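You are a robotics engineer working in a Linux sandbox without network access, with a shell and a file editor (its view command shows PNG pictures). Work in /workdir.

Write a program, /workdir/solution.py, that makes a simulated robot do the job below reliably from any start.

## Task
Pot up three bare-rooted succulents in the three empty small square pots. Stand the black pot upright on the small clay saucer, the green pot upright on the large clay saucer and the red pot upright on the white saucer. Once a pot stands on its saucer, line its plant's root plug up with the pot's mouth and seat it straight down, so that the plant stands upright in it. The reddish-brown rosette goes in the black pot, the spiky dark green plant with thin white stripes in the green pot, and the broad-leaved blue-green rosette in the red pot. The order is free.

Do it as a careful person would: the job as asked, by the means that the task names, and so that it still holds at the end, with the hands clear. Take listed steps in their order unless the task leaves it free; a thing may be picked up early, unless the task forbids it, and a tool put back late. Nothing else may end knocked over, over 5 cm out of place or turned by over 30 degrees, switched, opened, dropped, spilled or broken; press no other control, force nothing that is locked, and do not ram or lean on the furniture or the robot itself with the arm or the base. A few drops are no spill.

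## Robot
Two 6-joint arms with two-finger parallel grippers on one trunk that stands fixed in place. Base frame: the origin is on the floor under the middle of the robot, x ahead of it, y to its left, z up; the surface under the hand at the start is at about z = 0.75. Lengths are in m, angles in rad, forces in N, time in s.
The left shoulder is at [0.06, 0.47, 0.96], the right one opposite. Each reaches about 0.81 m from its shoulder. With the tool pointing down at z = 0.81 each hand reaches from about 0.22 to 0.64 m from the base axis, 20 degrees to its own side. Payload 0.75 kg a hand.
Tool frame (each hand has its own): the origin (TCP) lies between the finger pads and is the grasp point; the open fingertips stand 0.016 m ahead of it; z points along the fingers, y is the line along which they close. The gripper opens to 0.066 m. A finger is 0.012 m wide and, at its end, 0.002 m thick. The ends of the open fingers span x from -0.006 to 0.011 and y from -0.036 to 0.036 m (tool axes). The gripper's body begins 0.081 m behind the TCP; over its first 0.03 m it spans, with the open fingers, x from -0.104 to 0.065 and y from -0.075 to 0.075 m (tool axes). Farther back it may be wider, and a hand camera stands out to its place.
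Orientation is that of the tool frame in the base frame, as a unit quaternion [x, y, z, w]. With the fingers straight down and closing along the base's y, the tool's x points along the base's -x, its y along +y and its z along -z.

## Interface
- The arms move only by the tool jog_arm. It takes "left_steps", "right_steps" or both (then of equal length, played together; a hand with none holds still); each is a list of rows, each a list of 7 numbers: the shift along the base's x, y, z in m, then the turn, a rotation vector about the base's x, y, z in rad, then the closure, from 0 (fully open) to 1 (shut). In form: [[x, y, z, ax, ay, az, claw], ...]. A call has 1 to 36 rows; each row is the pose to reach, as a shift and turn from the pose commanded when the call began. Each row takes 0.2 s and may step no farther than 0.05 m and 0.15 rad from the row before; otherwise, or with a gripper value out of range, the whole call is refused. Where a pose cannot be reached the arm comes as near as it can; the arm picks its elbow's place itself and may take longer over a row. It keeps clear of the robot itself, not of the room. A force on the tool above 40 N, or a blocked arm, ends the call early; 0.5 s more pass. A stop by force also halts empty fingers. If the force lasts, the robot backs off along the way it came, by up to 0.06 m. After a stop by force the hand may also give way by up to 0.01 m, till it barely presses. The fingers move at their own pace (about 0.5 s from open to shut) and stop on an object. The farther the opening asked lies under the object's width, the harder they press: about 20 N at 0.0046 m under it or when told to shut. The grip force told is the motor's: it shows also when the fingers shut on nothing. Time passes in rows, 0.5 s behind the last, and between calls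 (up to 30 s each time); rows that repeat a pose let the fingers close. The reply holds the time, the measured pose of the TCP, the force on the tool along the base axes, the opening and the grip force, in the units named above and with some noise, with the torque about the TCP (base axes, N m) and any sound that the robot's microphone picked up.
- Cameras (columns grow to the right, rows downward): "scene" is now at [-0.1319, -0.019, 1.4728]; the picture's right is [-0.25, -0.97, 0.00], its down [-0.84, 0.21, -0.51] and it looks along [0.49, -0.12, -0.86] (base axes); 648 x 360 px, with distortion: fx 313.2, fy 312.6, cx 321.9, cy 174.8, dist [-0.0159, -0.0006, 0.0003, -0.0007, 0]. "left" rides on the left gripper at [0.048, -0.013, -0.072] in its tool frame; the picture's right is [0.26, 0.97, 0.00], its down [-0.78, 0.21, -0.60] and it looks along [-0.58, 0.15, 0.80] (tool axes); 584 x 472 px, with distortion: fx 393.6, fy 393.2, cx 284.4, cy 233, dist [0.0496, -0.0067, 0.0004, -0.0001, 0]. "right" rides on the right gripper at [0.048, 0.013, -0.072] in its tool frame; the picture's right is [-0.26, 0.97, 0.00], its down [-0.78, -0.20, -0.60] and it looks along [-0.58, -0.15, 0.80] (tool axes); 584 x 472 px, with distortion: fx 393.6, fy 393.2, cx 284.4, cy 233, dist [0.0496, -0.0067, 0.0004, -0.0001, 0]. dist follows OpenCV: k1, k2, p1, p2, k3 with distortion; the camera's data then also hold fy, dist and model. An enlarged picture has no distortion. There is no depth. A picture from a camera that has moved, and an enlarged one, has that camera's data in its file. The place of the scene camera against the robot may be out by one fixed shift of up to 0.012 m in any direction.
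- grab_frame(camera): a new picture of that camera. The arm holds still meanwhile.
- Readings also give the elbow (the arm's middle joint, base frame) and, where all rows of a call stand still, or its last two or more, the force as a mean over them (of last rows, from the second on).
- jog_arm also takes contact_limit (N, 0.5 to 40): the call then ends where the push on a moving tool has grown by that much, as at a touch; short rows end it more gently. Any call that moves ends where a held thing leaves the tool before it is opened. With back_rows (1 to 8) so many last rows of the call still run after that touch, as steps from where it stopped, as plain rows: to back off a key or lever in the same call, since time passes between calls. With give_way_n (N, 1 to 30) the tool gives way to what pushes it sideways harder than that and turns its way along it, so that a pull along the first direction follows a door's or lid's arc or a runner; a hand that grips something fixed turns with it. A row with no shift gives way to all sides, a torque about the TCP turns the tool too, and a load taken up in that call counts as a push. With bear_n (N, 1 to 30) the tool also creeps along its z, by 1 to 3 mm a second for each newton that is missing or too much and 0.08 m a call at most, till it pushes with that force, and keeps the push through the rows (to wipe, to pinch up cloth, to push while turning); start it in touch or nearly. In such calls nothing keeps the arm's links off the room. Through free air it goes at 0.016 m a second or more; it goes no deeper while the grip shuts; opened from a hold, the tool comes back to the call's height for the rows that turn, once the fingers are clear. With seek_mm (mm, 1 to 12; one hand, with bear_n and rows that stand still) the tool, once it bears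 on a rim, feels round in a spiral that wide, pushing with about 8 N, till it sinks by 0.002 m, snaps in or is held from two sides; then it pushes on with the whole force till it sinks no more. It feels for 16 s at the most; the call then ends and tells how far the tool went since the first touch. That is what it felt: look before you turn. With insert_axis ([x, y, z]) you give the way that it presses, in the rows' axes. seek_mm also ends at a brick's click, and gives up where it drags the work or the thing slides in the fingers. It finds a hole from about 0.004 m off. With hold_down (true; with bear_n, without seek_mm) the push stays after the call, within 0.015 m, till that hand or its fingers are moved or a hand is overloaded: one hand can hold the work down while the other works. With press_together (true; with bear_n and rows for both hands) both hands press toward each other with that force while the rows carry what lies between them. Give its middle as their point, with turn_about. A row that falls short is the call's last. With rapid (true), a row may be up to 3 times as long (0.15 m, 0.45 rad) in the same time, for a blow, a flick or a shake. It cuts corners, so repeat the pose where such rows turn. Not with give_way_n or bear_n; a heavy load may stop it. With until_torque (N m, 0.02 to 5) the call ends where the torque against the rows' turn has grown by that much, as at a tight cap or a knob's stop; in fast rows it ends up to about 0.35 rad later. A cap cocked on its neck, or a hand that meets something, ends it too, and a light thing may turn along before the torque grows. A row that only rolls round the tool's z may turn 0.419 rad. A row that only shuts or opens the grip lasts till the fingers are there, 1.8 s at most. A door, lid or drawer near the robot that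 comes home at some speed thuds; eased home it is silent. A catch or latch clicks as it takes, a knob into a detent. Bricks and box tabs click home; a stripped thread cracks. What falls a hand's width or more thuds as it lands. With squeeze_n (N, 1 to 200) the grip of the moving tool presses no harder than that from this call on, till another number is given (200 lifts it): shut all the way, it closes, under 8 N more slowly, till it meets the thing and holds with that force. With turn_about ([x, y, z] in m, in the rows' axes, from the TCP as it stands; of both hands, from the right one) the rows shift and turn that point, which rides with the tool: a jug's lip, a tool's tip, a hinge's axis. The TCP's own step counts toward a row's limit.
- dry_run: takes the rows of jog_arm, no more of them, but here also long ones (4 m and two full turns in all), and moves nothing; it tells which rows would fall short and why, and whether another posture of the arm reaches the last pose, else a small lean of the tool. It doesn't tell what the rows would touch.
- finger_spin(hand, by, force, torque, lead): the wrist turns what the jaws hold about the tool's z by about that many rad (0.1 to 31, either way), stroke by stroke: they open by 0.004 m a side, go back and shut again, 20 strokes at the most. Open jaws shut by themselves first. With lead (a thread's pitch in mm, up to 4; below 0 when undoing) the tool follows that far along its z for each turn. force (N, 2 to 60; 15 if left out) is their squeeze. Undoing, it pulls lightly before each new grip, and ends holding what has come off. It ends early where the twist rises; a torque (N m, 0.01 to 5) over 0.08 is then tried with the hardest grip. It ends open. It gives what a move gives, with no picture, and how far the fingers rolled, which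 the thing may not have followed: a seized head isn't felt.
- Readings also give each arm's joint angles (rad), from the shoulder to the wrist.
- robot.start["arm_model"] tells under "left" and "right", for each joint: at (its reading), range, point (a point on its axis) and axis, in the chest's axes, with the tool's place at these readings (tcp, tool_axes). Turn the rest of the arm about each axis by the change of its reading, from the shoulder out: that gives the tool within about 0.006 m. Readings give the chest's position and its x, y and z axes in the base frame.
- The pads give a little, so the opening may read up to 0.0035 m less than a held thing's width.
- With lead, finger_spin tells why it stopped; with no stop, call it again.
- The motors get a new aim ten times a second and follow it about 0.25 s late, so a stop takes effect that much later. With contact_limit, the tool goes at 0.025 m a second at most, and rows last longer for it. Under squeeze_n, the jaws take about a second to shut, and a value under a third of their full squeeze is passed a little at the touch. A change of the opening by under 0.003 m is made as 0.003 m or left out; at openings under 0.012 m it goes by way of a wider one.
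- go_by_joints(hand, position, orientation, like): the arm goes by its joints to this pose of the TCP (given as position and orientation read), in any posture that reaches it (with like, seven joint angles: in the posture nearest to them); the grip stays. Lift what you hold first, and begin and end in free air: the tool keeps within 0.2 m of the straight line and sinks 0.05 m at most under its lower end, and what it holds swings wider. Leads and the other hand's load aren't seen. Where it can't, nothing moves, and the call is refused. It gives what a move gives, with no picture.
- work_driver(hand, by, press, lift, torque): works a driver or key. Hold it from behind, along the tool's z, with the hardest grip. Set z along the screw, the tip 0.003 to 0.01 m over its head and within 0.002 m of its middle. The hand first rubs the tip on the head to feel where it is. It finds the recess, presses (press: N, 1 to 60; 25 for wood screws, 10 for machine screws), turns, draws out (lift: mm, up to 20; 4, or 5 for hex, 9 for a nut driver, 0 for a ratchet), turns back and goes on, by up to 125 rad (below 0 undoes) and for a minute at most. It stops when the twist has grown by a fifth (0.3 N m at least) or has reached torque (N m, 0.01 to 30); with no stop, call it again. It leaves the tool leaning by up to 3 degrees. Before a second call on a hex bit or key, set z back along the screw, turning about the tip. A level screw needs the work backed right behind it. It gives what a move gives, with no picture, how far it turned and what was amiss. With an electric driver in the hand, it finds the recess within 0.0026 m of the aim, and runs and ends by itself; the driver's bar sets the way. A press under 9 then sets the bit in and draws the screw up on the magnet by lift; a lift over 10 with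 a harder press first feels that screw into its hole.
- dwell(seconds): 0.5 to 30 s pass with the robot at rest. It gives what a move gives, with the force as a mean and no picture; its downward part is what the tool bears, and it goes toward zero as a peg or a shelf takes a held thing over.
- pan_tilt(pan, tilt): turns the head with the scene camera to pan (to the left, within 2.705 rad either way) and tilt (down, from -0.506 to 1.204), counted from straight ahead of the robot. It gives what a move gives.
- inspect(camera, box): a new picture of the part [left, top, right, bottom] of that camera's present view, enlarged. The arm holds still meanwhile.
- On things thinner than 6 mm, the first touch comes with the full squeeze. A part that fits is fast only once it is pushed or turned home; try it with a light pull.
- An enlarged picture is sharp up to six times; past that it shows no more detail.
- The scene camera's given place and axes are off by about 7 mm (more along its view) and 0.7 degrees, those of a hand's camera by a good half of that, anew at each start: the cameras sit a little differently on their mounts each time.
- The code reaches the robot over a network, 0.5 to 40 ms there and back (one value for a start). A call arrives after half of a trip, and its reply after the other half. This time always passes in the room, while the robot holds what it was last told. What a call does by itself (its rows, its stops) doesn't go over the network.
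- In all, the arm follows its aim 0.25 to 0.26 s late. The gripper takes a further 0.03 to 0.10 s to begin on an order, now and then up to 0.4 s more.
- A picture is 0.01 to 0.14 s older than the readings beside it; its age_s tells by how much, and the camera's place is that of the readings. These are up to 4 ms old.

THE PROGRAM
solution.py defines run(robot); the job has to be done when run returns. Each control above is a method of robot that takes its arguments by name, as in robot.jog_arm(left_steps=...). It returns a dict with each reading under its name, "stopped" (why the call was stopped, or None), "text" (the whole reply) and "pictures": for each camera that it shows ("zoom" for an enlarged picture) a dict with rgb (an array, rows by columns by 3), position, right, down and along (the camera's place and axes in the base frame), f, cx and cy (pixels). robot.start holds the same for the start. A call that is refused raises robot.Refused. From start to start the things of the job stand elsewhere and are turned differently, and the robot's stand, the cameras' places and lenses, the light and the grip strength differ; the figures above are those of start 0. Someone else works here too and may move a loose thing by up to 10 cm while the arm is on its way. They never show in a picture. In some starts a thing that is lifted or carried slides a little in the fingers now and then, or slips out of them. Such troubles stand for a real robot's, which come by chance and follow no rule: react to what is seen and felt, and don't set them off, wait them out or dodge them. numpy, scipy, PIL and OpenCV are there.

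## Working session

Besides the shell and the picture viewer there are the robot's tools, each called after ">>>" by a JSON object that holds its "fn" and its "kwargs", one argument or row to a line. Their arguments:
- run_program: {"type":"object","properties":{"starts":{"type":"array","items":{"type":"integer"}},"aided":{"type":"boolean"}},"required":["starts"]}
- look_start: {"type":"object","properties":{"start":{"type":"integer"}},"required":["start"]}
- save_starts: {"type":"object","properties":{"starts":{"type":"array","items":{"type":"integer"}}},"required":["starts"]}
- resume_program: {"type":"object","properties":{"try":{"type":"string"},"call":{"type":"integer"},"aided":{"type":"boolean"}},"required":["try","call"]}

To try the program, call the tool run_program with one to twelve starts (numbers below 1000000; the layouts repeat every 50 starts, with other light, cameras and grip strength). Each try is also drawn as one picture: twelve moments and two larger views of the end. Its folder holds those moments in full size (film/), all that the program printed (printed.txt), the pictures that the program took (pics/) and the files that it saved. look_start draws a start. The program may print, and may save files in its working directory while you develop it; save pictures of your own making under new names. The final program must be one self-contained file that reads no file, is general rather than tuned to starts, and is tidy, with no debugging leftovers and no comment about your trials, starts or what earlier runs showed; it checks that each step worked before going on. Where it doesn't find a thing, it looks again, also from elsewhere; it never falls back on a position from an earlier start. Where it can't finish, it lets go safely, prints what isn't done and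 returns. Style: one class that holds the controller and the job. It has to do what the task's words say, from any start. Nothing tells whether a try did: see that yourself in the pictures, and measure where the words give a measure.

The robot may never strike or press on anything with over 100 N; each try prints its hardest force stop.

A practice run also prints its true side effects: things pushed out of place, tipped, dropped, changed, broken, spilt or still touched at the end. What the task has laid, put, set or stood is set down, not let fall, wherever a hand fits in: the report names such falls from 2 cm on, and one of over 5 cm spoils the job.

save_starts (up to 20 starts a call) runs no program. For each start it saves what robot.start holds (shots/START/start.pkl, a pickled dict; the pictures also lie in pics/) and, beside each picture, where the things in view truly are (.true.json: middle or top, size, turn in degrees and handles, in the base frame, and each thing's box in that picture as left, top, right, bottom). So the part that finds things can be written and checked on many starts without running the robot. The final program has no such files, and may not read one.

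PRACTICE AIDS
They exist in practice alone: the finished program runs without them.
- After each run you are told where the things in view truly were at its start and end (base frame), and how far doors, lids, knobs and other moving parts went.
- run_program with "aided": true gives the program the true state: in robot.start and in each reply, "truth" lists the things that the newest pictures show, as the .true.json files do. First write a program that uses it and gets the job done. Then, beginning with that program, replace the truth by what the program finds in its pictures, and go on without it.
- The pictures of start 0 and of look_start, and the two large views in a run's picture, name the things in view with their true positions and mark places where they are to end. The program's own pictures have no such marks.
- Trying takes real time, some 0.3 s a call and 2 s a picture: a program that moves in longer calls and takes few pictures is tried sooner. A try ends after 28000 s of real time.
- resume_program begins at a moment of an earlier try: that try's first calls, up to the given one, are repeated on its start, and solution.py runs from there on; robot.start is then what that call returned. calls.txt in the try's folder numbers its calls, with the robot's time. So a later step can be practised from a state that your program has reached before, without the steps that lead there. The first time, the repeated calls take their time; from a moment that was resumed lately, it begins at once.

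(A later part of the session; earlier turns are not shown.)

```bash
cd /workdir && cat src/c_vision.py
```

```text
# ---------------------------------------------------------------------------- pictures

def prepare(camera, picture):
    """A picture as an undistorted view of log colours; NaN marks what is not seen."""
    matrix = np.array([[picture["f"], 0, picture["cx"]],
                       [0, picture.get("fy", picture["f"]), picture["cy"]], [0, 0, 1]])
    colour = np.log(cv2.GaussianBlur(picture["rgb"].astype(np.float32), (0, 0), 0.8) + 12)
    distortion = np.asarray(picture.get("dist", np.zeros(5)), float)
    source, _ = cv2.initUndistortRectifyMap(matrix, distortion, None, matrix,
                                            colour.shape[1::-1], cv2.CV_32FC2)
    axes = np.column_stack([picture["right"], picture["down"], picture["along"]])
    return SimpleNamespace(camera=camera, matrix=matrix, colour=sample(colour, source),
                           pose=frame(picture["position"], Rotation.from_matrix(axes).as_matrix()))


def sample(image, pixels):
    """The image's values at any array of pixel positions."""
    flat = pixels.reshape(-1, 2).astype(np.float32)
    rows = np.resize(flat, (len(flat) // 1024 + 1, 1024, 2))
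    values = cv2.remap(image, rows, None, cv2.INTER_LINEAR, borderValue=(np.nan,) * 3)
    return values.reshape(-1, *image.shape[2:])[:len(flat)].reshape(
        *pixels.shape[:-1], *image.shape[2:])


def project(view, points):
    """The pixels of points given in the camera's frame."""
    return points @ view.matrix[:2].T / np.maximum(points[..., 2:], 0.01)


def paint(image, view, parts, value=1):
    """Fill the convex parts, given in the camera's frame, in an image."""
    for pixels in project(view, parts[parts[..., 2].max(axis=1) > 0.02]):
        cv2.fillConvexPoly(image, cv2.convexHull(np.int32(pixels * 16)), value, shift=4)


def outline(view, thing, pose, spacing=2.5 * MM):
    """Points of a thing, in its own frame, that lie on its outline when it stands at this pose
    in the camera's frame; with the inward step of 1 mm in pixels, and the tint of each."""
    mask = np.zeros(view.colour.shape[:2], np.float32)
    found = []
    for tint, parts in thing.layers:
        placed = carry(pose, parts)
        paint(mask, view, placed)
        pixels = project(view, placed).astype(np.float32)
        hulls = [cv2.convexHull(part, returnPoints=False).ravel() + k * len(part)
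                 for k, part in enumerate(pixels)]
        first, second = np.concatenate(hulls), np.concatenate([np.roll(h, -1) for h in hulls])
        corners, pixels = parts.reshape(-1, 3), pixels.reshape(-1, 2)
        sides = corners[second] - corners[first]
        ends = np.r_[0, np.cumsum(np.linalg.norm(sides, axis=1))]
        way = np.interp(np.arange(spacing / 2, ends[-1], spacing), ends, np.arange(len(ends)))
        side = way.astype(int)
        points = corners[first[side]] + sides[side] * (way - side)[:, None]
        along = (pixels[second] - pixels[first])[side]
        seen = carry(pose, points)
        scale = view.matrix[0, 0] * MM / np.maximum(seen[:, 2:], 0.02)
        inward = along[:, ::-1] * [-1, 1] / (np.linalg.norm(along, axis=1)[:, None] + 1e-9)
        beside = project(view, seen) - inward * np.maximum(1.2 * scale, 2)
        keep = ~(sample(mask, beside) > 0.5) & (points[:, 2] > view.hidden_below)
        behind = np.nan_to_num(sample(view.backdrop, beside)) * bool(thing.support or thing.held_by)
        tints = np.where(behind.any(axis=1)[:, None] & (tint is not SHADE), -behind, tint)
        found.append((points[keep], (inward * scale)[keep], tints[keep]))
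    return [np.concatenate(column) for column in zip(*found)]


def contrast(colour, pixels, inward, tints, gap):
    """How much more of the tint there is inside than outside, gap mm to either side."""
    step = inward * np.maximum(gap, 1 / np.linalg.norm(inward, axis=-1, keepdims=True))
    return ((sample(colour, pixels + step) - sample(colour, pixels - step)) * tints).sum(axis=-1)


def find_edges(colour, pixels, inward, tints, reach):
    """For each outline point, the mm inward to the clearest edge within reach, and its contrast."""
    offsets = np.linspace(-reach, reach, 25)
    lines = pixels + offsets[:, None, None] * inward
    profile = np.mean([contrast(colour, lines + k * inward[:, ::-1] * [-1, 1], inward, tints, 0.6)
                       for k in (-0.7, 0, 0.7)], axis=0)
    hidden = np.isnan(profile[8:17]).any(axis=0)
    profile = np.nan_to_num(profile)
    best = np.argmax(profile * np.exp(-0.5 * (offsets[:, None] / reach) ** 2), axis=0).clip(1, 23)
    before, peak, after = (profile[best + k, np.arange(len(best))] for k in (-1, 0, 1))
    fine = np.clip((after - before) / np.maximum(2 * (2 * peak - before - after), 1e-6), -1, 1)
    return offsets[best] + fine * reach / 12, np.where(hidden, np.nan, peak)


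def search(view, thing, pose, spread):
    """Slide a thing across the view and turn it, as far as its pose is uncertain, to where its
    outline fits best.  The pose and its covariance are in the camera's frame.  Gives the best
    pose and by how much that is turned."""
    across = np.linalg.svd(pose[None, :3, 3])[2][1:]
    variances, axes = np.linalg.eigh(across @ spread[:3, :3] @ across.T)
    sigma = np.sqrt(variances + (1.5 * MM) ** 2)
    step = max(1.5 * MM, sigma.max() / 7)
    grid = np.array(list(product(*(np.arange(-n, n + 1) * step for n in 3 * sigma // step))))
    grid = grid[np.sum((grid / sigma) ** 2, axis=1) < 9]
    shifts, doubt = grid @ axes.T @ across, np.sum((grid / sigma) ** 2, axis=1)
    axis = pose[:3, 2]
    span = min(2.5 * np.sqrt(axis @ spread[3:, 3:] @ axis), thing.period / 2)
    best = (-np.inf, pose, 0.0)
    for angle in np.arange(-(span // 0.15), span // 0.15 + 1) * 0.15:
        turned = nudge(pose, np.r_[0, 0, 0, axis * angle])
        points, inward, tints = outline(view, thing, turned, 4 * MM)
        pixels = project(view, carry(turned, points) + shifts[:, None])
        values = contrast(view.colour, pixels, inward, tints, 0.7 * step / MM).clip(-0.5, 1)
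        scores = np.nansum(values, axis=1) / (np.isfinite(values).sum(axis=1) + 15) - 0.015 * doubt
        if scores.max() > best[0]:
            best = scores.max(), shifted(turned, shifts[scores.argmax()]), angle
    return best[1:]
```

```bash
cd /workdir && sed -n 1,420p src/d_class.py
```

```text
class Potter:
    """The controller of both arms, what is known of the scene, and the job."""

    def __init__(self, robot):
        self.robot = robot
        self.state, self.covariance = np.zeros(0), np.zeros((0, 0))
        self.errors = {"scene": self.unknowns([0.009] * 3 + [0.012] * 3)}
        self.arms = {hand: self.new_arm(hand) for hand in SIDES}
        saucers, pots, plants = zip(*(self.new_set(*entry) for entry in SETS))
        self.things, self.jobs = saucers + pots + plants, pots + plants
        self.overview, self.failed = None, []
        self.read(robot.start)

    def unknowns(self, spread):
        """Add unknowns with this uncertainty to the filter; gives their indices."""
        first = len(self.state)
        self.state = np.r_[self.state, np.zeros(len(spread))]
        self.covariance = np.pad(self.covariance, (0, len(spread)))
        indices = np.arange(first, len(self.state))
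        self.loosen(indices, spread)
        return indices

    def loosen(self, indices, spread):
        self.covariance[indices, indices] += np.square(spread)

    def new_arm(self, hand):
        model, chest = self.robot.start["arm_model"][hand], self.robot.start["chest position"]
        axes = np.array(model["axis"])[JOINTS]
        links = SimpleNamespace(
            points=np.array(model["point"])[JOINTS] + chest, zero=np.array(model["at"])[JOINTS],
            axes=axes / np.linalg.norm(axes, axis=1)[:, None],
            tool=frame(np.add(model["tcp"], chest),
                       Rotation.from_matrix(np.transpose(model["tool_axes"])).as_matrix()))
        self.errors[hand] = self.unknowns([0.004] * 3 + [0.006] * 3)
        arm = SimpleNamespace(name=hand, links=links, angles=links.zero, slack=np.zeros(6),
                              claw=0.0, opening=OPEN, load=None,
                              errors=self.unknowns([0.014, 0.014, 0.018, 0.05, 0.035, 0.035]))
        arm.mount = inverse(links.tool) @ prepare(hand, self.robot.start["pictures"][hand]).pose
        arm.fingers = self.new_thing("fingers", [(GREY, finger_parts(OPEN))], held_by=arm)
        return arm

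    def new_thing(self, name, layers, **more):
        """A thing has layers of convex parts, front to back, and looks the same after a turn by
        its period.  Its pose is its base, in the frame of the tool that holds it or else of the
        robot, changed by its unknowns.  It belongs on the floor of its support."""
        points = np.vstack([parts.reshape(-1, 3) for _, parts in layers])
        thing = SimpleNamespace(
            name=name, layers=layers, middle=points.mean(axis=0), top=points[:, 2].max(),
            points=np.vstack([points, (points + np.roll(points, 1, axis=0)) / 2]),
            radius=np.hypot(*points[:, :2].T).max(), period=0, support=None, held_by=None,
            base=np.eye(4), known=False, errors=self.unknowns(np.zeros(6)))
        vars(thing).update(more)
        return thing

    def new_set(self, saucer, pot, plant):
        name, tint, hue, shape, floor = saucer
        saucer = self.new_thing(name, [(tint, shape)], hue=hue, floor=floor)
        name, tint, hue = pot
        pot = self.new_thing(name, [(SHADE, MOUTH), (tint, POT)], hue=hue, floor=POT_FLOOR,
                             period=np.pi / 2, support=saucer, grips=POT_GRIPS)
        name, tint, hue, foliage, holds = plant
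        plant = self.new_thing(name, [(tint, foliage), (SOIL, PLUG)], hue=hue,
                               period=2 * np.pi, support=pot, grips=holds)
        saucer.kin = pot.kin = plant.kin = saucer.name
        return saucer, pot, plant

    # ---------------------------------------------------------------------- what is known

    def tool(self, arm, state=None):
        state = self.state if state is None else state
        return kinematics(arm.links, arm.angles + state[arm.errors])[0]

    def pose(self, thing, state=None):
        state = self.state if state is None else state
        pose = nudge(thing.base, state[thing.errors])
        return self.tool(thing.held_by, state) @ pose if thing.held_by else pose

    def eye(self, view, state=None):
        """The true pose of the camera that took a view."""
        state = self.state if state is None else state
        pose = nudge(view.pose, state[self.errors[view.camera]])
        return self.tool(self.arms[view.camera], state) @ pose if view.camera in SIDES else pose

    def seat(self, thing):
        """Where a thing belongs, turned as its support is."""
        support = self.pose(thing.support)
        return frame(support[:3, 3] + thing.support.floor * UP, turn(heading(support) * UP))

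    def in_place(self, thing):
        """Whether a thing stands upright where it belongs, and so does its support."""
        if not (thing.known and thing.support):
            return thing.known
        x, y, z = self.pose(thing)[:3, 3] - self.seat(thing)[:3, 3]
        return (self.in_place(thing.support) and np.hypot(x, y) < 0.012 and z < 0.007
                and lean(self.pose(thing)) < 0.15)

    def hidden_below(self, thing):
        """The height in a thing's frame below which its outline is of no use: the part of a
        plug that is in its pot, or the roots of the fingers."""
        if thing.name == "fingers":
            return -0.02
        if thing.support and thing.support.support and thing.support.known:
            x, y, z = self.pose(thing)[:3, 3] - self.pose(thing.support)[:3, 3]
            if np.hypot(x, y) < 0.02:
                return POT_HEIGHT - z
        return -1.0

    def assume(self, thing, pose, spread, held_by=None):
        """Forget what was known of a thing's pose and start again from this one."""
        thing.base = inverse(self.tool(held_by)) @ pose if held_by else pose
        thing.held_by, thing.known = held_by, True
        self.state[thing.errors] = 0
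        self.covariance[thing.errors] = self.covariance[:, thing.errors] = 0
        self.loosen(thing.errors, spread)

    def linearise(self, view, thing, state):
        """A thing's pose in the camera's frame, the unknowns on which that depends, and the
        twist that each of them gives it."""
        arms = {arm.name: arm.errors for arm in (self.arms.get(view.camera), thing.held_by) if arm}
        indices = np.concatenate([self.errors[view.camera], thing.errors, *arms.values()])
        states = np.vstack([state, state + 1e-5 * np.eye(len(state))[indices]])
        pose, *others = [inverse(self.eye(view, s)) @ self.pose(thing, s) for s in states]
        return pose, indices, np.array([between(pose, other) for other in others]).T / 1e-5

    # ---------------------------------------------------------------------------- seeing

    def picture(self, camera, box=None):
        if box is None:
            reply = self.robot.grab_frame(camera=camera)
        else:
            reply = self.robot.inspect(camera=camera, box=[int(edge) for edge in box])
        view = prepare(camera, reply["pictures"][camera if box is None else "zoom"])
        if camera in SIDES:
            view.pose = self.arms[camera].mount
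            self.loosen(self.arms[camera].errors, JITTER)
        return view

    def close_up(self, thing):
        """An enlarged view of the scene camera round the place where a thing should be."""
        view = self.overview
        middle = carry(inverse(self.eye(view)) @ self.pose(thing), thing.middle * 0.8)
        size = np.array(view.colour.shape[1::-1])
        half = size / size[1] * (thing.radius + 0.045) * view.matrix[0, 0] / middle[2]
        centre = np.clip(project(view, middle), half, size - half)
        return self.picture("scene", np.r_[centre - half, centre + half])

    def surroundings(self, view, thing):
        """The view as it bears on one thing: without what the hands and nearer things cover,
        and with a backdrop that holds the tint of the saucers that lie behind it."""
        to_camera = inverse(self.eye(view))
        mask = np.zeros(view.colour.shape[:2], np.uint8)
        backdrop = np.zeros_like(view.colour)

        def distance(item):
            return np.linalg.norm(carry(to_camera @ self.pose(item), item.middle))

        for arm in self.arms.values():
            if thing is not arm.fingers:
                paint(mask, view, carry(to_camera @ self.tool(arm), finger_parts(arm.opening)))
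            if arm.name != view.camera:
                paint(mask, view, carry(to_camera @ self.tool(arm), PALM))
        for other in self.things:
            if other is thing or not other.known:
                continue
            hides = other.held_by or other.support and distance(other) < distance(thing)
            for tint, parts in other.layers:
                if parts[..., 2].max() > self.hidden_below(other):
                    parts = carry(to_camera @ self.pose(other), parts)
                    if hides:
                        paint(mask, view, parts)
                    else:
                        paint(backdrop, view, parts, tint * (other.support is None))
        mask = cv2.dilate(mask, np.ones((9, 9) if view.camera in SIDES else (3, 3), np.uint8))
        colour = np.where(mask[..., None] > 0, np.float32(np.nan), view.colour)
        return SimpleNamespace(matrix=view.matrix, colour=colour, backdrop=backdrop,
                               hidden_below=self.hidden_below(thing))

    def match(self, view, thing):
        """Fit a thing's outline to a view.  Gives the filter's state and covariance after that,
        the number of outline points in sight and the share of them that lie on an edge."""
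        result = SimpleNamespace(state=self.state, covariance=self.covariance, seen=0, fit=0.0)
        middle = carry(inverse(self.eye(view)) @ self.pose(thing), thing.middle)
        size = np.array(view.colour.shape[1::-1])
        margin = thing.radius * view.matrix[0, 0] / max(middle[2], 0.03)
        if middle[2] < 0.03 or np.any(np.abs(project(view, middle) - size / 2) > size / 2 + margin):
            return result
        pose, indices, twists = self.linearise(view, thing, self.state)
        scene, prior = self.surroundings(view, thing), self.covariance[np.ix_(indices, indices)]
        start, angle = search(scene, thing, pose, twists @ prior @ twists.T)
        state = self.state.copy()
        state[thing.errors[3:]] += angle * thing.base[:3, 2]
        for reach in (5, 3.5, 2.5, 2):
            pose, indices, twists = self.linearise(view, thing, state)
            start = pose if reach < 5 else start
            points, inward, tints = outline(scene, thing, start)
            pixels = project(view, carry(start, points))
            offsets, strength = find_edges(scene.colour, pixels, inward, tints, reach)
            result.seen, good = int(np.isfinite(strength).sum()), strength > 0.15
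            if good.sum() < 12:
                return result
            edges, inward = (pixels + offsets[:, None] * inward)[good], inward[good]
            points, normals = points[good], inward / np.sum(inward ** 2, axis=1)[:, None]

            def misses(at):
                return np.sum((project(view, carry(at, points)) - edges) * normals, axis=1)

            miss = misses(pose)
            slopes = np.array([misses(nudge(pose, twist)) - miss for twist in 1e-5 * np.eye(6)])
            slopes = slopes.T / 1e-5 @ twists
            miss -= slopes @ (state - self.state)[indices]
            trust = np.minimum(strength[good] / 0.6, 1) / (0.8 + 0.8 / np.sum(inward ** 2, axis=1))
            left = offsets[good]
            for _ in range(4):
                weights = trust / (1 + (2 * left / reach) ** 2) ** 2
                information = slopes.T @ (slopes * weights[:, None])
                gain = self.covariance[:, indices] @ np.linalg.inv(
                    np.eye(len(indices)) + information @ prior)
                change = -gain @ slopes.T @ (weights * miss)
                left = miss + slopes @ change[indices]
            state = self.state + change
        covariance = self.covariance - gain @ information @ self.covariance[indices]
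        result.state, result.covariance = state, (covariance + covariance.T) / 2
        result.fit = np.sum(np.minimum(strength[good] / 0.4, 1) * (np.abs(left) < 1)) / result.seen
        return result

    def track(self, view, thing):
        """Update the filter from a thing's outline, if it is seen about where it should be."""
        result = self.match(view, thing)
        if result.fit < MIN_FIT or result.seen < MIN_SEEN:
            return False
        self.state, self.covariance = result.state, result.covariance
        return True

    def look(self, arm):
        """Take a picture with a hand's camera; gives the names of the things seen in it."""
        view = self.picture(arm.name)
        self.track(view, arm.fingers)
        return [thing.name for thing in self.things if thing.known and self.track(view, thing)]

    # --------------------------------------------------------------------------- finding

    def spots(self, view, thing):
        """Free places on the table where a view shows a patch of a thing's hue, clearest first."""
        pixels = project(view, carry(inverse(self.eye(view)), AREA + thing.middle[2] * UP))
        hues = sample(view.colour, pixels) @ HUES
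        if np.isnan(hues).all():
            return []
        misses = hues - np.nanmedian(hues, axis=(0, 1)) - thing.hue
        misses /= [0.05 + 0.2 * abs(thing.hue[0]), 0.06, 0.5]
        patch = np.nan_to_num(np.exp(-0.5 * np.sum(misses ** 2, axis=-1)))
        inner, outer = (ndimage.gaussian_filter(patch, share * thing.radius / CELL)
                        for share in (0.45, 1.2))
        score = inner - 0.7 * outer
        peaks = (score == ndimage.maximum_filter(score, 9)) & (score > 0.03)
        taken = [self.pose(other)[:3, 3] for other in self.things
                 if other.known and other.kin != thing.kin]
        return [spot for spot in AREA[peaks][np.argsort(-score[peaks])]
                if all(np.hypot(*(spot - place)[:2]) > 0.035 for place in taken)][:7]

    def find(self, view, thing):
        """Find a thing about where it was, or else wherever a view shows its hue."""
        def detail():
            return self.close_up(thing) if view.camera == "scene" else view

        if thing.known:
            pose, near = self.pose(thing), detail()
            for spread in ([2, 2, 1, 20, 20, 50], [6, 6, 6, 150, 150, 200]):
                self.assume(thing, pose, np.multiply(spread, MM) * ([1] * 6 if thing.period else [1, 1, 0, 0, 0, 0]))
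                if self.track(near, thing):
                    return True
        wide = 0.006 + thing.radius / 5
        spread, tries = [wide, wide, 0.0003, 0.002, 0.002, thing.period], []
        for spot in self.spots(view, thing):
            self.assume(thing, frame(spot), spread)
            near = detail()
            result = self.match(near, thing)
            tries.append((result.fit * (result.seen >= MIN_SEEN), spot, near))
            if tries[-1][0] > SURE_FIT:
                break
        if tries:
            _, spot, near = max(tries, key=lambda entry: entry[0])
            self.assume(thing, frame(spot), spread)
        thing.known = bool(tries) and self.track(near, thing)
        return thing.known

    def survey(self, handled=()):
        """Take the arms out of the way and bring all things up to date.  Those just handled, and
        those that the overview does not show where they were, get a closer look."""
        for arm in self.arms.values():
            self.park(arm)
        if self.overview is None:
            self.read(self.robot.pan_tilt(pan=0.0, tilt=0.93))
        self.overview = self.picture("scene")
        for thing in self.things:
            if (thing.name in handled or not thing.known
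                    or self.match(self.overview, thing).fit < MIN_FIT):
                self.find(self.overview, thing)

    # ---------------------------------------------------------------------------- moving

    def read(self, reply):
        """Take over the readings of a reply."""
        for hand, arm in self.arms.items():
            axes = Rotation.from_quat(reply[hand + "_orientation"]).as_matrix()
            angles = joint_angles(arm.links, frame(reply[hand + "_position"], axes),
                                  np.array(reply[hand + "_joint angles"])[JOINTS])
            moved, arm.angles = angles - arm.angles, angles
            play, _ = self.friction(arm, angles)
            arm.slack = np.clip(arm.slack - moved, -play, play)
            self.loosen(arm.errors, DRIFT * np.sqrt(np.abs(moved).max()))
            arm.opening = reply[hand + "_gripper_width"]
            arm.fingers.layers = [(GREY, finger_parts(arm.opening))]

    @staticmethod
    def friction(arm, angles):
        """How far each joint trails its command, and how far it sags below it.  At the shoulder
        both grow with the arm's reach."""
        reach = np.linalg.norm(kinematics(arm.links, angles)[0][:2, 3] - arm.links.points[0, :2])
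        return (np.array([0.002, 0.007 + 0.029 * reach, 0.006, 0.0015, 0.003, 0.002]),
                np.array([0, 0.05 * reach, 0, 0, 0, 0]))

    def jog(self, arm, rows, **options):
        steps = [[*map(float, row), arm.claw] for row in rows]
        reply = self.robot.jog_arm(**{arm.name + "_steps": steps}, **options)
        self.read(reply)
        if reply["stopped"]:
            arm.slack = np.zeros(6)
            raise Setback(f"the {arm.name} arm was stopped: {reply['stopped']}")

    def move(self, arm, goal, step=0.028):
        """Go in a straight line to a pose, with the slack of each joint taken up on the way."""
        offsets = self.state[arm.errors]
        path = [arm.angles + offsets] * 2
        for pose in line(arm.links, self.tool(arm), goal, step):
            path.append(joint_angles(arm.links, pose, path[-1]))
        path = np.array(path + path[-1:]) - offsets
        aims, slacks = [arm.angles + arm.slack], [arm.slack]
        for k, angles in enumerate(path):
            ahead = path[min(k + 3, len(path) - 1)] - path[max(k - 1, 0)]
            change = np.sign(ahead) * self.friction(arm, angles)[0] - slacks[-1]
            slacks.append(slacks[-1] + np.clip(change, -0.025, 0.025) * (np.abs(ahead) > 0.0008))
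            aims.append(angles + slacks[-1])
        poses = [kinematics(arm.links, aim - self.friction(arm, aim)[1])[0] for aim in aims]
        for first in range(0, len(poses) - 1, 30):
            last = min(first + 30, len(poses) - 1)
            arm.slack = arm.slack + aims[last] - aims[first]
            self.jog(arm, [between(poses[first], pose) for pose in poses[first + 1:last + 1]])
            arm.slack += 0.7 * (slacks[last] - arm.slack)

    def settle(self, arm, goal, tolerance=1.5 * MM):
        """Go slowly to a pose and correct what is left."""
        for _ in range(4):
            self.move(arm, goal, 0.012)
            if np.linalg.norm(between(self.tool(arm), goal)[:3]) < tolerance:
                break

    def room(self, poses, load=None, but=()):
        """The least distance from the things of a gripper at these poses, with a load (points in
        the tool's frame) if any."""
        points = [carry(self.pose(thing), thing.points) for thing in self.things
                  if thing.known and not thing.held_by and thing.name not in but]
        if not points:
            return np.inf
        parts = [*finger_parts(OPEN), *PALM] + ([] if load is None else [load])
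        return gap(parts, np.vstack([carry(inverse(pose), np.vstack(points)) for pose in poses]))

    def travel(self, arm, goal):
        """Go up, across and down to a pose, no higher than it takes to clear the things."""
        start = self.tool(arm)
        load = arm.load and carry(inverse(start) @ self.pose(arm.load), arm.load.points)
        for height in np.arange(min(start[2, 3], goal[2, 3]), TABLE + 0.3, 0.01):
            ends = [shifted(pose, UP * max(height - pose[2, 3], 0)) for pose in (start, goal)]
            if self.room(line(arm.links, *ends, 0.03), load) > 0.02:
                break
        for last, pose in zip((start, *ends), (*ends, goal)):
            if not np.allclose(last, pose):
                self.move(arm, pose)

    def park(self, arm):
        side = SIDES[arm.name]
        goal = frame([0.33, 0.44 * side, 1.03], pointing(-0.1 * side))
        if np.abs(between(self.tool(arm), goal)).max() > 0.1:
            self.travel(arm, goal)

    def grip(self, arm, claw):
        arm.claw = claw
        self.jog(arm, np.zeros((8 if claw else 4, 6)), squeeze_n=SQUEEZE)

    # --------------------------------------------------------------------------- the job

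    def plan(self, thing):
        """The best way to take a thing to its seat: the arm, the grip, and the turn at the seat."""
        plans = [SimpleNamespace(cost=np.inf)]
        but = (thing.name, thing.support.name)
        for arm, (number, (grip, cost)) in product(self.arms.values(), enumerate(thing.grips)):
            pick, seat = self.pose(thing) @ grip, self.seat(thing)
            spin = bearing(arm.links, seat) - heading(seat @ grip)
            if thing.support.period:
                spin -= wrap(spin, thing.support.period)
            place = seat @ frame([0, 0, 0], turn(spin * UP)) @ grip
            poses = [pick, backed(pick, 0.11, under=0.03), place, shifted(place, 0.07 * UP)]
            cost = cost + sum(strain(arm.links, pose) for pose in poses)
            if cost < np.inf:
                room = self.room([pick, backed(pick, 0.03), backed(pick, 0.06), place], but=but)
                key = (thing.name, arm.name, number)
                cost += 3 * np.exp(-room / 0.006) + 0.3 * self.failed.count(key)
                plans.append(SimpleNamespace(cost=cost, arm=arm, thing=thing, grip=grip, spin=spin,
                                             key=key, origin=self.pose(thing)))
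        return min(plans, key=lambda plan: plan.cost)

    def watch(self, arm, *things):
        """Look with a hand's camera, and insist on seeing the first of these things."""
        for thing in things:
            self.loosen(thing.errors, SLIDE if thing.held_by else SHIFT)
        seen = self.look(arm)
        if things[0].name not in seen:
            raise Setback(f"the {things[0].name} is not where it should be")
        return seen
```

```bash
cd /workdir && sed -n 420,900p src/d_class.py; cat dev/hooks.py dev/x4.py dev/lg.py
```

```text
    def pick(self, plan):
        arm, thing = plan.arm, plan.thing
        clear = thing.top - plan.grip[2, 3] + FINGERTIP + 0.012
        self.travel(arm, backed(self.pose(thing) @ plan.grip, clear + 0.04, under=0.03))
        for back in (clear, clear - 0.008, 0):
            self.watch(arm, thing)
            self.settle(arm, backed(self.pose(thing) @ plan.grip, back))
        self.watch(arm, thing)
        self.grip(arm, 1.0)
        if not 0.036 < arm.opening < 0.054:
            raise Setback(f"the fingers did not close on the {thing.name}")
        self.assume(thing, self.pose(thing), [0.002, 0.002, 0.001, 0.03, 0.03, 0.03], arm)
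        arm.load = thing
        self.move(arm, shifted(self.tool(arm), 0.015 * UP), 0.012)
        self.watch(arm, thing)

    def over(self, arm, site, height):
        """The tool's pose that holds its load upright this high over a site."""
        return shifted(site, height * UP) @ inverse(self.pose(arm.load)) @ self.tool(arm)

    def release(self, arm, site):
        """Open the hand, with the load taken to stand at a site, and draw it back."""
        thing, pose = arm.load, self.pose(arm.load)
        self.grip(arm, 0.0)
        arm.load = None
        self.assume(thing, frame([*pose[:2, 3], site[2, 3]], turn(heading(pose) * UP)), SLIDE)
        self.move(arm, backed(self.tool(arm), thing.top - 0.02), 0.012)

    def place(self, plan):
        arm, thing, support = plan.arm, plan.thing, plan.thing.support

        def goal(height):
            return self.over(arm, self.seat(thing) @ frame([0, 0, 0], turn(plan.spin * UP)), height)

        rim = support.top - support.floor
        beside = (inverse(goal(0)) @ self.tool(arm))[1, 3]
        self.travel(arm, backed(goal(rim + 0.025), 0, aside=np.copysign(0.06, beside)))
        seen = self.watch(arm, thing, support)
        self.travel(arm, goal(rim + 0.015))
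        seen += self.watch(arm, thing, support)
        view = self.close_up(support)
        seen += [item.name for item in (support.support, support, thing)
                 if item and self.track(view, item)]
        if support.name not in seen:
            raise Setback(f"the {support.name} is not where it was")
        self.settle(arm, goal(rim + 0.006))
        self.watch(arm, thing, support)
        if support.support:
            self.settle(arm, goal(rim - 0.008))
            self.watch(arm, thing, support)
            tips = carry(goal(0), finger_parts(arm.opening))[..., 2].min()
            end = max(self.seat(thing)[2, 3] + rim + MM - tips, 0)
        else:
            end = -MM
        self.move(arm, goal(end + 0.006), 0.008)
        self.move(arm, goal(end), 0.008)
        self.release(arm, self.seat(thing))

    def back_out(self, plan):
        """After a setback: put back what the hand still holds, or else open it and draw it back."""
        arm = plan.arm
        if arm.load and arm.opening > 0.036:
            self.travel(arm, self.over(arm, plan.origin, 0.02))
            self.settle(arm, self.over(arm, plan.origin, 0))
            self.release(arm, plan.origin)
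        else:
            self.grip(arm, 0.0)
            if arm.load:
                self.assume(arm.load, frame([*self.pose(arm.load)[:2, 3], TABLE], turn(heading(self.pose(arm.load)) * UP)), SLIDE)
            arm.load = None
            self.move(arm, backed(self.tool(arm), 0.07))

    def work(self):
        self.survey()
        for _ in range(12):
            ready = [thing for thing in self.jobs
                     if thing.known and self.in_place(thing.support) and not self.in_place(thing)]
            plan = min(map(self.plan, ready), key=lambda plan: plan.cost, default=None)
            if plan is None or plan.cost == np.inf:
                break
            try:
                self.pick(plan)
                self.place(plan)
            except Setback as setback:
                print(setback)
                self.failed.append(plan.key)
                self.back_out(plan)
            self.survey((plan.thing.name, plan.thing.support.name))
        for thing in self.jobs:
            if not self.in_place(thing):
                print(f"Not done: the {thing.name}")


def run(robot):
    Potter(robot).work()


import pickle
TRUE = {'small clay saucer': 'plant saucer', 'large clay saucer': 'clay saucer', 'white saucer': 'white saucer', 'black pot': 'red houseleek nursery pot',
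        'green pot': 'zebra haworthia nursery pot', 'red pot': 'blue echeveria nursery pot', 'reddish rosette': 'red houseleek', 'spiky plant': 'zebra haworthia', 'blue-green rosette': 'blue echeveria'}
OFF = {'red houseleek': (-.0015, .0015), 'zebra haworthia': (-.002, .0006), 'blue echeveria': (-.0024, .0043)}
def true_pose(t):
    R = turn(np.radians(t['yaw'])*UP)
    return frame(np.r_[t['centre'][:2], t['foot_top_z'][0]] + R @ [*OFF.get(t['name'], (0, 0)), 0], R)
class Tap:
    """records every call and reply"""
    def __init__(s, robot):
        s.robot, s.start, s.Refused, s.calls, s.truth = robot, robot.start, robot.Refused, [], {}
        s.note(robot.start)
    def note(s, r):
        for t in r.get('truth', []):
            if 'centre' in t and t['name'] in TRUE.values(): s.truth[t['name']] = dict(t, call=len(s.calls))
    def __getattr__(s, name):
        def call(**kw):
            r = getattr(s.robot, name)(**kw); s.note(r); q = dict(r)
            if q.get('pictures'): q['pictures'] = {k: dict(p, rgb=cv2.imencode('.png', p['rgb'])[1]) for k, p in q['pictures'].items()}
            s.calls.append((name, kw, q))
            if r.get('stopped'): print('   STOP', len(s.calls), r['stopped'][:90])
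            return r
        return call
    def save(s): pickle.dump((dict(s.start), s.calls), open('tap.pkl', 'wb'))
np.set_printoptions(precision=1, suppress=True, linewidth=200)
def mmdeg(t): return np.r_[t[:3]*1e3, np.degrees(t[3:])]


class Spy(Potter):
    """logs the estimate against the truth, and draws what was matched"""
    def __init__(s, robot):
        s.log = open('log.txt', 'w'); s.shots = {}; s.notes = []; Potter.__init__(s, robot)
    def say(s, *a): print(len(s.robot.calls), *a, file=s.log, flush=True)
    def err(s, t, state=None):
        tr = s.robot.truth.get(TRUE.get(t.name))
        if not tr: return ''
        T = true_pose(tr); P = s.pose(t, state); e = P[:3, 3] - T[:3, 3]
        return '[%.1f %.1f %.1f|%.0f|t%.0f/%d]' % (*(e*1e3), np.degrees(wrap(heading(P)-heading(T), t.period)) if t.period else 0, np.degrees(lean(P)), tr['tilt'])
    def picture(s, camera, box=None):
        v = Potter.picture(s, camera, box); v.call = len(s.robot.calls)
        v.im = np.uint8(255*((np.exp(np.nan_to_num(v.colour[..., ::-1], nan=3))-12).clip(0, 255)/255)**.7).copy(); v.n = 0; return v
    def match(s, v, t):
        r = Potter.match(s, v, t)
        if r.seen:
            s.say('   ', v.camera, v.call, t.name, r.seen, '%.2f' % r.fit, s.err(t, r.state))
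            T = inverse(s.eye(v, r.state)) @ s.pose(t, r.state); sc = s.surroundings(v, t); pts = outline(sc, t, T)[0]; c = (0, 255, 255) if r.fit >= MIN_FIT else (255, 0, 255)
            for u in project(v, carry(T, pts)): cv2.circle(v.im, tuple(np.int32(u.clip(-999, 9999)*16)), 12, c, -1, cv2.LINE_AA, 4)
            v.n += 1; cv2.putText(v.im, '%d %s %d %.2f' % (v.call, t.name, r.seen, r.fit), (4, 14*v.n), 0, .45, c); cv2.imwrite('v%03d.jpg' % v.call, v.im)
        return r
    def move(s, arm, goal, step=0.028):
        d = between(s.tool(arm), goal)
        try: Potter.move(s, arm, goal, step)
        finally: s.say('  move', arm.name, mmdeg(d)[:3], 'err', mmdeg(between(goal, s.tool(arm))), 'w %.1f' % (arm.opening*1e3))
    def grip(s, arm, claw):
        Potter.grip(s, arm, claw); s.say('GRIP', claw, '%.1f' % (arm.opening*1e3))
    def tell(s, tag, p):
        s.say(tag, p.thing.name, p.arm.name, 'cost %.2f' % p.cost, 'side %.0f pitch %.2f' % (heading(p.grip)/np.pi*2 % 4, np.pi-lean(p.grip)), 'rel yaw %.0f' % np.degrees(wrap(heading(s.pose(p.thing) @ p.grip)-bearing(p.arm.links, s.pose(p.thing)))), s.robot.truth.get(TRUE[p.thing.name]))
    def back_out(s, p): s.tell('BACKOUT', p); Potter.back_out(s, p)
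    def release(s, arm, site):
        t = arm.load; s.say('RELEASE', s.robot.truth.get(TRUE[t.name])); Potter.release(s, arm, site)
    def pick(s, p): s.tell('PICK', p); Potter.pick(s, p)
    def place(s, p): s.tell('PLACE', p); Potter.place(s, p); s.tell('PLACED', p)
    def survey(s, *a):
        s.say('SURVEY'); Potter.survey(s, *a); s.say('FOUND', *[t.name + (s.err(t) if t.known else ' MISSING') for t in s.things])
def run(robot):
    robot = Tap(robot); p = Spy(robot)
    try: p.work()
    finally: robot.save()
"""compact log: python3 dev/lg.py RUN first last [what]"""
import sys,re,glob
run=glob.glob('/workdir/runs/'+sys.argv[1])[0]; a,b=int(sys.argv[2]),int(sys.argv[3]); what=sys.argv[4] if len(sys.argv)>4 else 'mv'
S={'small clay saucer':'sS','large clay saucer':'lS','white saucer':'wS','black pot':'bP','green pot':'gP','red pot':'rP','reddish rosette':'HOU','spiky plant':'HAW','blue-green rosette':'ECH','fingers':'F'}
last=None; out=''
for l in open(run+'/log.txt'):
    m=re.match(r'(\d+) ( *)(.*)',l)
    if not m: continue
    n,ind,t=int(m[1]),len(m[2]),m[3]
    if not a<=n<=b: continue
    for k,v in S.items(): t=t.replace(k,v)
    t=re.sub(r"\{'name': '[^']*', 'centre': (\[.*?\]), 'size': \[.*?\], 'yaw': (.*?), 'tilt': (.*?), 'foot_top_z': \[(.*?),.*",r"\1 yaw \2 tilt \3 foot \4",t); t=re.sub(' +',' ',t).replace('-0.0','0').replace('0.0 ','0 ').replace('|t0/0','').replace('[ ','[')
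    if ind>=4:
        if 'v' not in what: continue
        cam,k,rest=t.split(' ',2); out+=('\n%d %s%s:'%(n,cam[0],'' if int(k)==n else k) if (cam,k)!=last else ';')+' '+rest; last=(cam,k)
    elif ind==2:
        if 'm' in what: out+='\n%d '%n+t.replace('move ','').replace('left','L').replace('right','R'); last=None
    else: out+='\n%d '%n+t; last=None
print(out)
```

```bash
cd /workdir && python3 dev/lg.py 019_start54 0 400 x | cut -c1-330; cat runs/019_start54/printed.txt | tail -20
```

```text
0 SURVEY
16 FOUND wS[15.3 -4.7 0|0] lS[15.9 -4.8 0.0|0] sS[17.1 -4.6 0|0] rP[14.1 -4.2 0.1|-1] gP[15.8 -4.5 0.0|-0] bP[16.8 -4.7 0|0] ECH[14.4 -4.1 0|-0] HAW[17.1 -3.9 0.0|-0] HOU[17.9 -4.5 0|-0]
16 PICK bP left cost 0.14 side 3 pitch 0.05 rel yaw -11 [0.283, 0.076, 0.779] yaw 20 tilt 0 foot 0.75
29 GRIP 1.0 48.5
31 PLACE bP left cost 0.14 side 3 pitch 0.05 rel yaw -11 [0.286, 0.075, 0.794] yaw 20 tilt 0 foot 0.765
43 RELEASE [0.413, 0.139, 0.787] yaw 48.0 tilt 1 foot 0.758
44 GRIP 0 65.7
45 PLACED bP left cost 0.14 side 3 pitch 0.05 rel yaw 1 [0.413, 0.139, 0.787] yaw 48.0 tilt 0 foot 0.758
45 SURVEY
50 FOUND wS[9.5 -3.7 0.4|0] lS[8.8 -3.6 -0.2|0] sS[8.2 -3.6 0|0] rP[9.9 -3.8 -0.2|-1] gP[8.6 -4.5 0.0|0] bP[8.6 -3.4 -0.2|-0|t1/0] ECH[8.0 -4.3 0|-0] HAW[8.9 -3.9 0.1|0] HOU[7.5 -4.3 -0.1|0]
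50 PICK rP right cost 0.17 side 0 pitch 0.05 rel yaw 17 [0.353, -0.452, 0.779] yaw -70 tilt 0 foot 0.75
59 GRIP 1.0 48.2
61 PLACE rP right cost 0.17 side 0 pitch 0.05 rel yaw 16 [0.352, -0.451, 0.792] yaw -70 tilt 0 foot 0.763
73 RELEASE [0.395, -0.288, 0.783] yaw -62.0 tilt 1 foot 0.754
74 GRIP 0 66.0
75 PLACED rP right cost 0.17 side 0 pitch 0.05 rel yaw -0 [0.394, -0.288, 0.783] yaw -62.0 tilt 0 foot 0.754
75 SURVEY
79 FOUND wS[1.2 -4.3 0.1|0] lS[3.8 -4.7 -0.2|0] sS[6.4 -4.3 0|0] rP[2.4 -4.4 -0.1|0|t1/0] gP[3.1 -3.2 0.0|-1] bP[7.0 -4.1 -0.5|-1|t1/0] ECH[0.9 -2.7 0|-1] HAW[4.8 -2.6 0.1|-0] HOU[8.2 -3.1 0|-1]
79 PICK ECH right cost 0.21 side 0 pitch 0.05 rel yaw 121 [0.251, -0.207, 0.797] yaw 175.0 tilt 0 foot 0.75
90 GRIP 1.0 49.8
92 PLACE ECH right cost 0.21 side 0 pitch 0.05 rel yaw 122 [0.252, -0.207, 0.811] yaw 170 tilt 14 foot 0.754
96 BACKOUT ECH right cost 0.21 side 0 pitch 0.05 rel yaw -8 [0.362, -0.237, 0.888] yaw 23.0 tilt 12 foot 0.833
99 RELEASE [0.262, -0.209, 0.804] yaw 168.0 tilt 10 foot 0.75
100 GRIP 0 66.0
101 SURVEY
106 FOUND wS[0 -4.8 0.1|0] lS[2.9 -5.2 -0.2|0] sS[5.8 -4.8 0|0] rP[1.3 -4.9 -0.2|-0|t1/0] gP[2.0 -3.5 0.4|-1] bP[6.5 -4.6 -0.6|-1|t1/0] ECH[-4.5 -3.0 10.0|-1|t3/0] HAW[3.9 -2.8 0.1|-0] HOU[7.8 -3.4 0|-1]
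106 PICK HOU left cost 0.25 side 3 pitch 0.05 rel yaw 17 [0.288, 0.31, 0.793] yaw 73.0 tilt 0 foot 0.75
117 GRIP 1.0 46.2
119 PLACE HOU left cost 0.25 side 3 pitch 0.05 rel yaw 17 [0.287, 0.312, 0.807] yaw 73.0 tilt 0 foot 0.764
135 RELEASE [0.417, 0.139, 0.823] yaw 47.0 tilt 3 foot 0.779
136 GRIP 0 66.0
137 PLACED HOU left cost 0.25 side 3 pitch 0.05 rel yaw -1 [0.417, 0.139, 0.804] yaw 48.0 tilt 0 foot 0.761
137 SURVEY
141 FOUND wS[0 -4.9 0.1|0] lS[2.6 -5.3 -0.2|0] sS[5.0 -4.9 0|0] rP[1.3 -5.1 -0.2|0|t1/0] gP[1.7 -3.8 0.4|-1] bP[6.4 -4.9 0.1|-1|t1/0] ECH[-4.6 -3.3 10.0|-1|t3/0] HAW[3.5 -3.2 0.1|-0] HOU[4.2 -4.9 0.1|-2|t1/0]
141 PICK ECH right cost 0.36 side 2 pitch 0.05 rel yaw -62 [0.272, -0.211, 0.797] yaw 169.0 tilt 0 foot 0.75
151 GRIP 1.0 48.2
153 PLACE ECH right cost 0.36 side 2 pitch 0.05 rel yaw -63 [0.272, -0.212, 0.813] yaw 167.0 tilt 4 foot 0.763
169 RELEASE [0.395, -0.283, 0.823] yaw -152.0 tilt 1 foot 0.776
170 GRIP 0 66.0
171 PLACED ECH right cost 0.36 side 2 pitch 0.05 rel yaw 1 [0.386, -0.287, 0.783] yaw -158.0 tilt 76 foot 0.737
171 SURVEY
181 FOUND wS[0 -5.1 0.1|0] lS[2.5 -5.3 -0.2|0] sS[4.9 -4.8 0|0] rP[251.2 -2.8 1.0|-23|t0/79] gP[1.7 -3.8 0.4|-1] bP[6.3 -4.9 0.1|-1|t1/0] ECH MISSING HAW[3.4 -3.1 0.1|-0] HOU[4.1 -4.8 0.1|-2|t1/0]
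181 PICK gP right cost 0.29 side 1 pitch 0.25 rel yaw 39 [0.272, -0.105, 0.779] yaw -81.0 tilt 0 foot 0.75
193 GRIP 1.0 48.2
195 PLACE gP right cost 0.29 side 1 pitch 0.25 rel yaw 40 [0.274, -0.105, 0.795] yaw -82.0 tilt 0 foot 0.765
206 RELEASE [0.432, 071, 0.787] yaw -133.0 tilt 1 foot 0.758
207 GRIP 0 66.0
208 PLACED gP right cost 0.29 side 1 pitch 0.25 rel yaw 0 [0.432, 071, 0.787] yaw -133.0 tilt 0 foot 0.758
208 SURVEY
219 FOUND wS[-0.8 -5.1 0.1|0] lS[1.8 -5.2 0.2|0] sS[4.6 -4.9 0|0] rP[250.6 -3.2 1.0|-23|t0/79] gP[2.9 -5.4 0.2|-1|t1/0] bP[6.3 -5.1 0|-1|t1/0] ECH MISSING HAW[2.9 -3.0 0.0|-0] HOU[5.2 -4.6 -1.4|-3|t1/0]
219 PICK HAW right cost 0.62 side 1 pitch 0.45 rel yaw -69 [0.268, 019, 0.803] yaw -94.0 tilt 0 foot 0.75
230 GRIP 1.0 41.9
232 PLACE HAW right cost 0.62 side 1 pitch 0.45 rel yaw -67 [0.27, 019, 0.818] yaw -92.0 tilt 1 foot 0.764
247 RELEASE [0.434, 073, 0.837] yaw -45.0 tilt 3 foot 0.781
248 GRIP 0 65.7
249 PLACED HAW right cost 0.62 side 1 pitch 0.45 rel yaw -0 [0.437, 085, 0.814] yaw -42.0 tilt 0 foot 0.761
249 SURVEY
259 FOUND wS[-0.9 -4.0 0.1|0] lS[1.6 -4.2 0.2|0] sS[4.2 -3.8 0|0] rP[250.6 -2.0 1.0|-23|t0/79] gP[2.0 -4.7 0.8|-1|t2/0] bP[5.7 -3.9 0.0|-1|t1/0] ECH MISSING HAW[1.8 -1.8 -2.8|-1|t2/0] HOU[4.8 -3.6 -1.4|-3|t1/0]
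259 PICK rP right cost 1.37 side 0 pitch 0.25 rel yaw -18 [0.408, -0.284, 0.78] yaw -68.0 tilt 79 foot 0.749
264 BACKOUT rP right cost 1.37 side 0 pitch 0.25 rel yaw -17 [0.408, -0.284, 0.78] yaw -68.0 tilt 79 foot 0.749
265 GRIP 0 65.7
266 SURVEY
276 FOUND wS[-1.1 -4.1 0.1|0] lS[1.5 -4.3 0.2|0] sS[4.2 -3.9 0|0] rP[259.2 5.5 3.8|-27|t2/79] gP[1.9 -4.8 0.8|-1|t2/0] bP[5.8 -4.0 0.0|-1|t1/0] ECH MISSING HAW[1.8 -2.0 -2.9|-1|t2/0] HOU[4.8 -3.7 -1.4|-3|t1/0]
276 PICK gP left cost 2.78 side 0 pitch 0.60 rel yaw 14 [0.436, 082, 0.787] yaw -131.0 tilt 0 foot 0.758
289 GRIP 1.0 48.5
291 PLACE gP left cost 2.78 side 0 pitch 0.60 rel yaw 14 [0.435, 083, 0.803] yaw -131.0 tilt 0 foot 0.774
307 RELEASE [0.432, 067, 0.787] yaw -144.0 tilt 1 foot 0.758
308 GRIP 0 66.0
309 PLACED gP left cost 2.78 side 0 pitch 0.60 rel yaw 0 [0.432, 067, 0.787] yaw -144.0 tilt 0 foot 0.758
309 SURVEY
321 FOUND wS[-1.1 -4.3 0.1|0] lS[1.3 -4.4 0.3|0|t1/0] sS[4.3 -4.2 0|0] rP[259.2 5.1 3.8|-27|t2/79] gP[3.0 -5.2 0.0|-1|t1/0] bP[5.8 -4.3 0.0|-1|t1/0] ECH MISSING HAW[4.6 -6.2 -4.6|-2|t1/0] HOU[4.8 -4.0 -1.4|-3|t1/0]
the blue-green rosette is not where it should be
the red pot is not where it should be
Not done: the red pot
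Not done: the blue-green rosette
```

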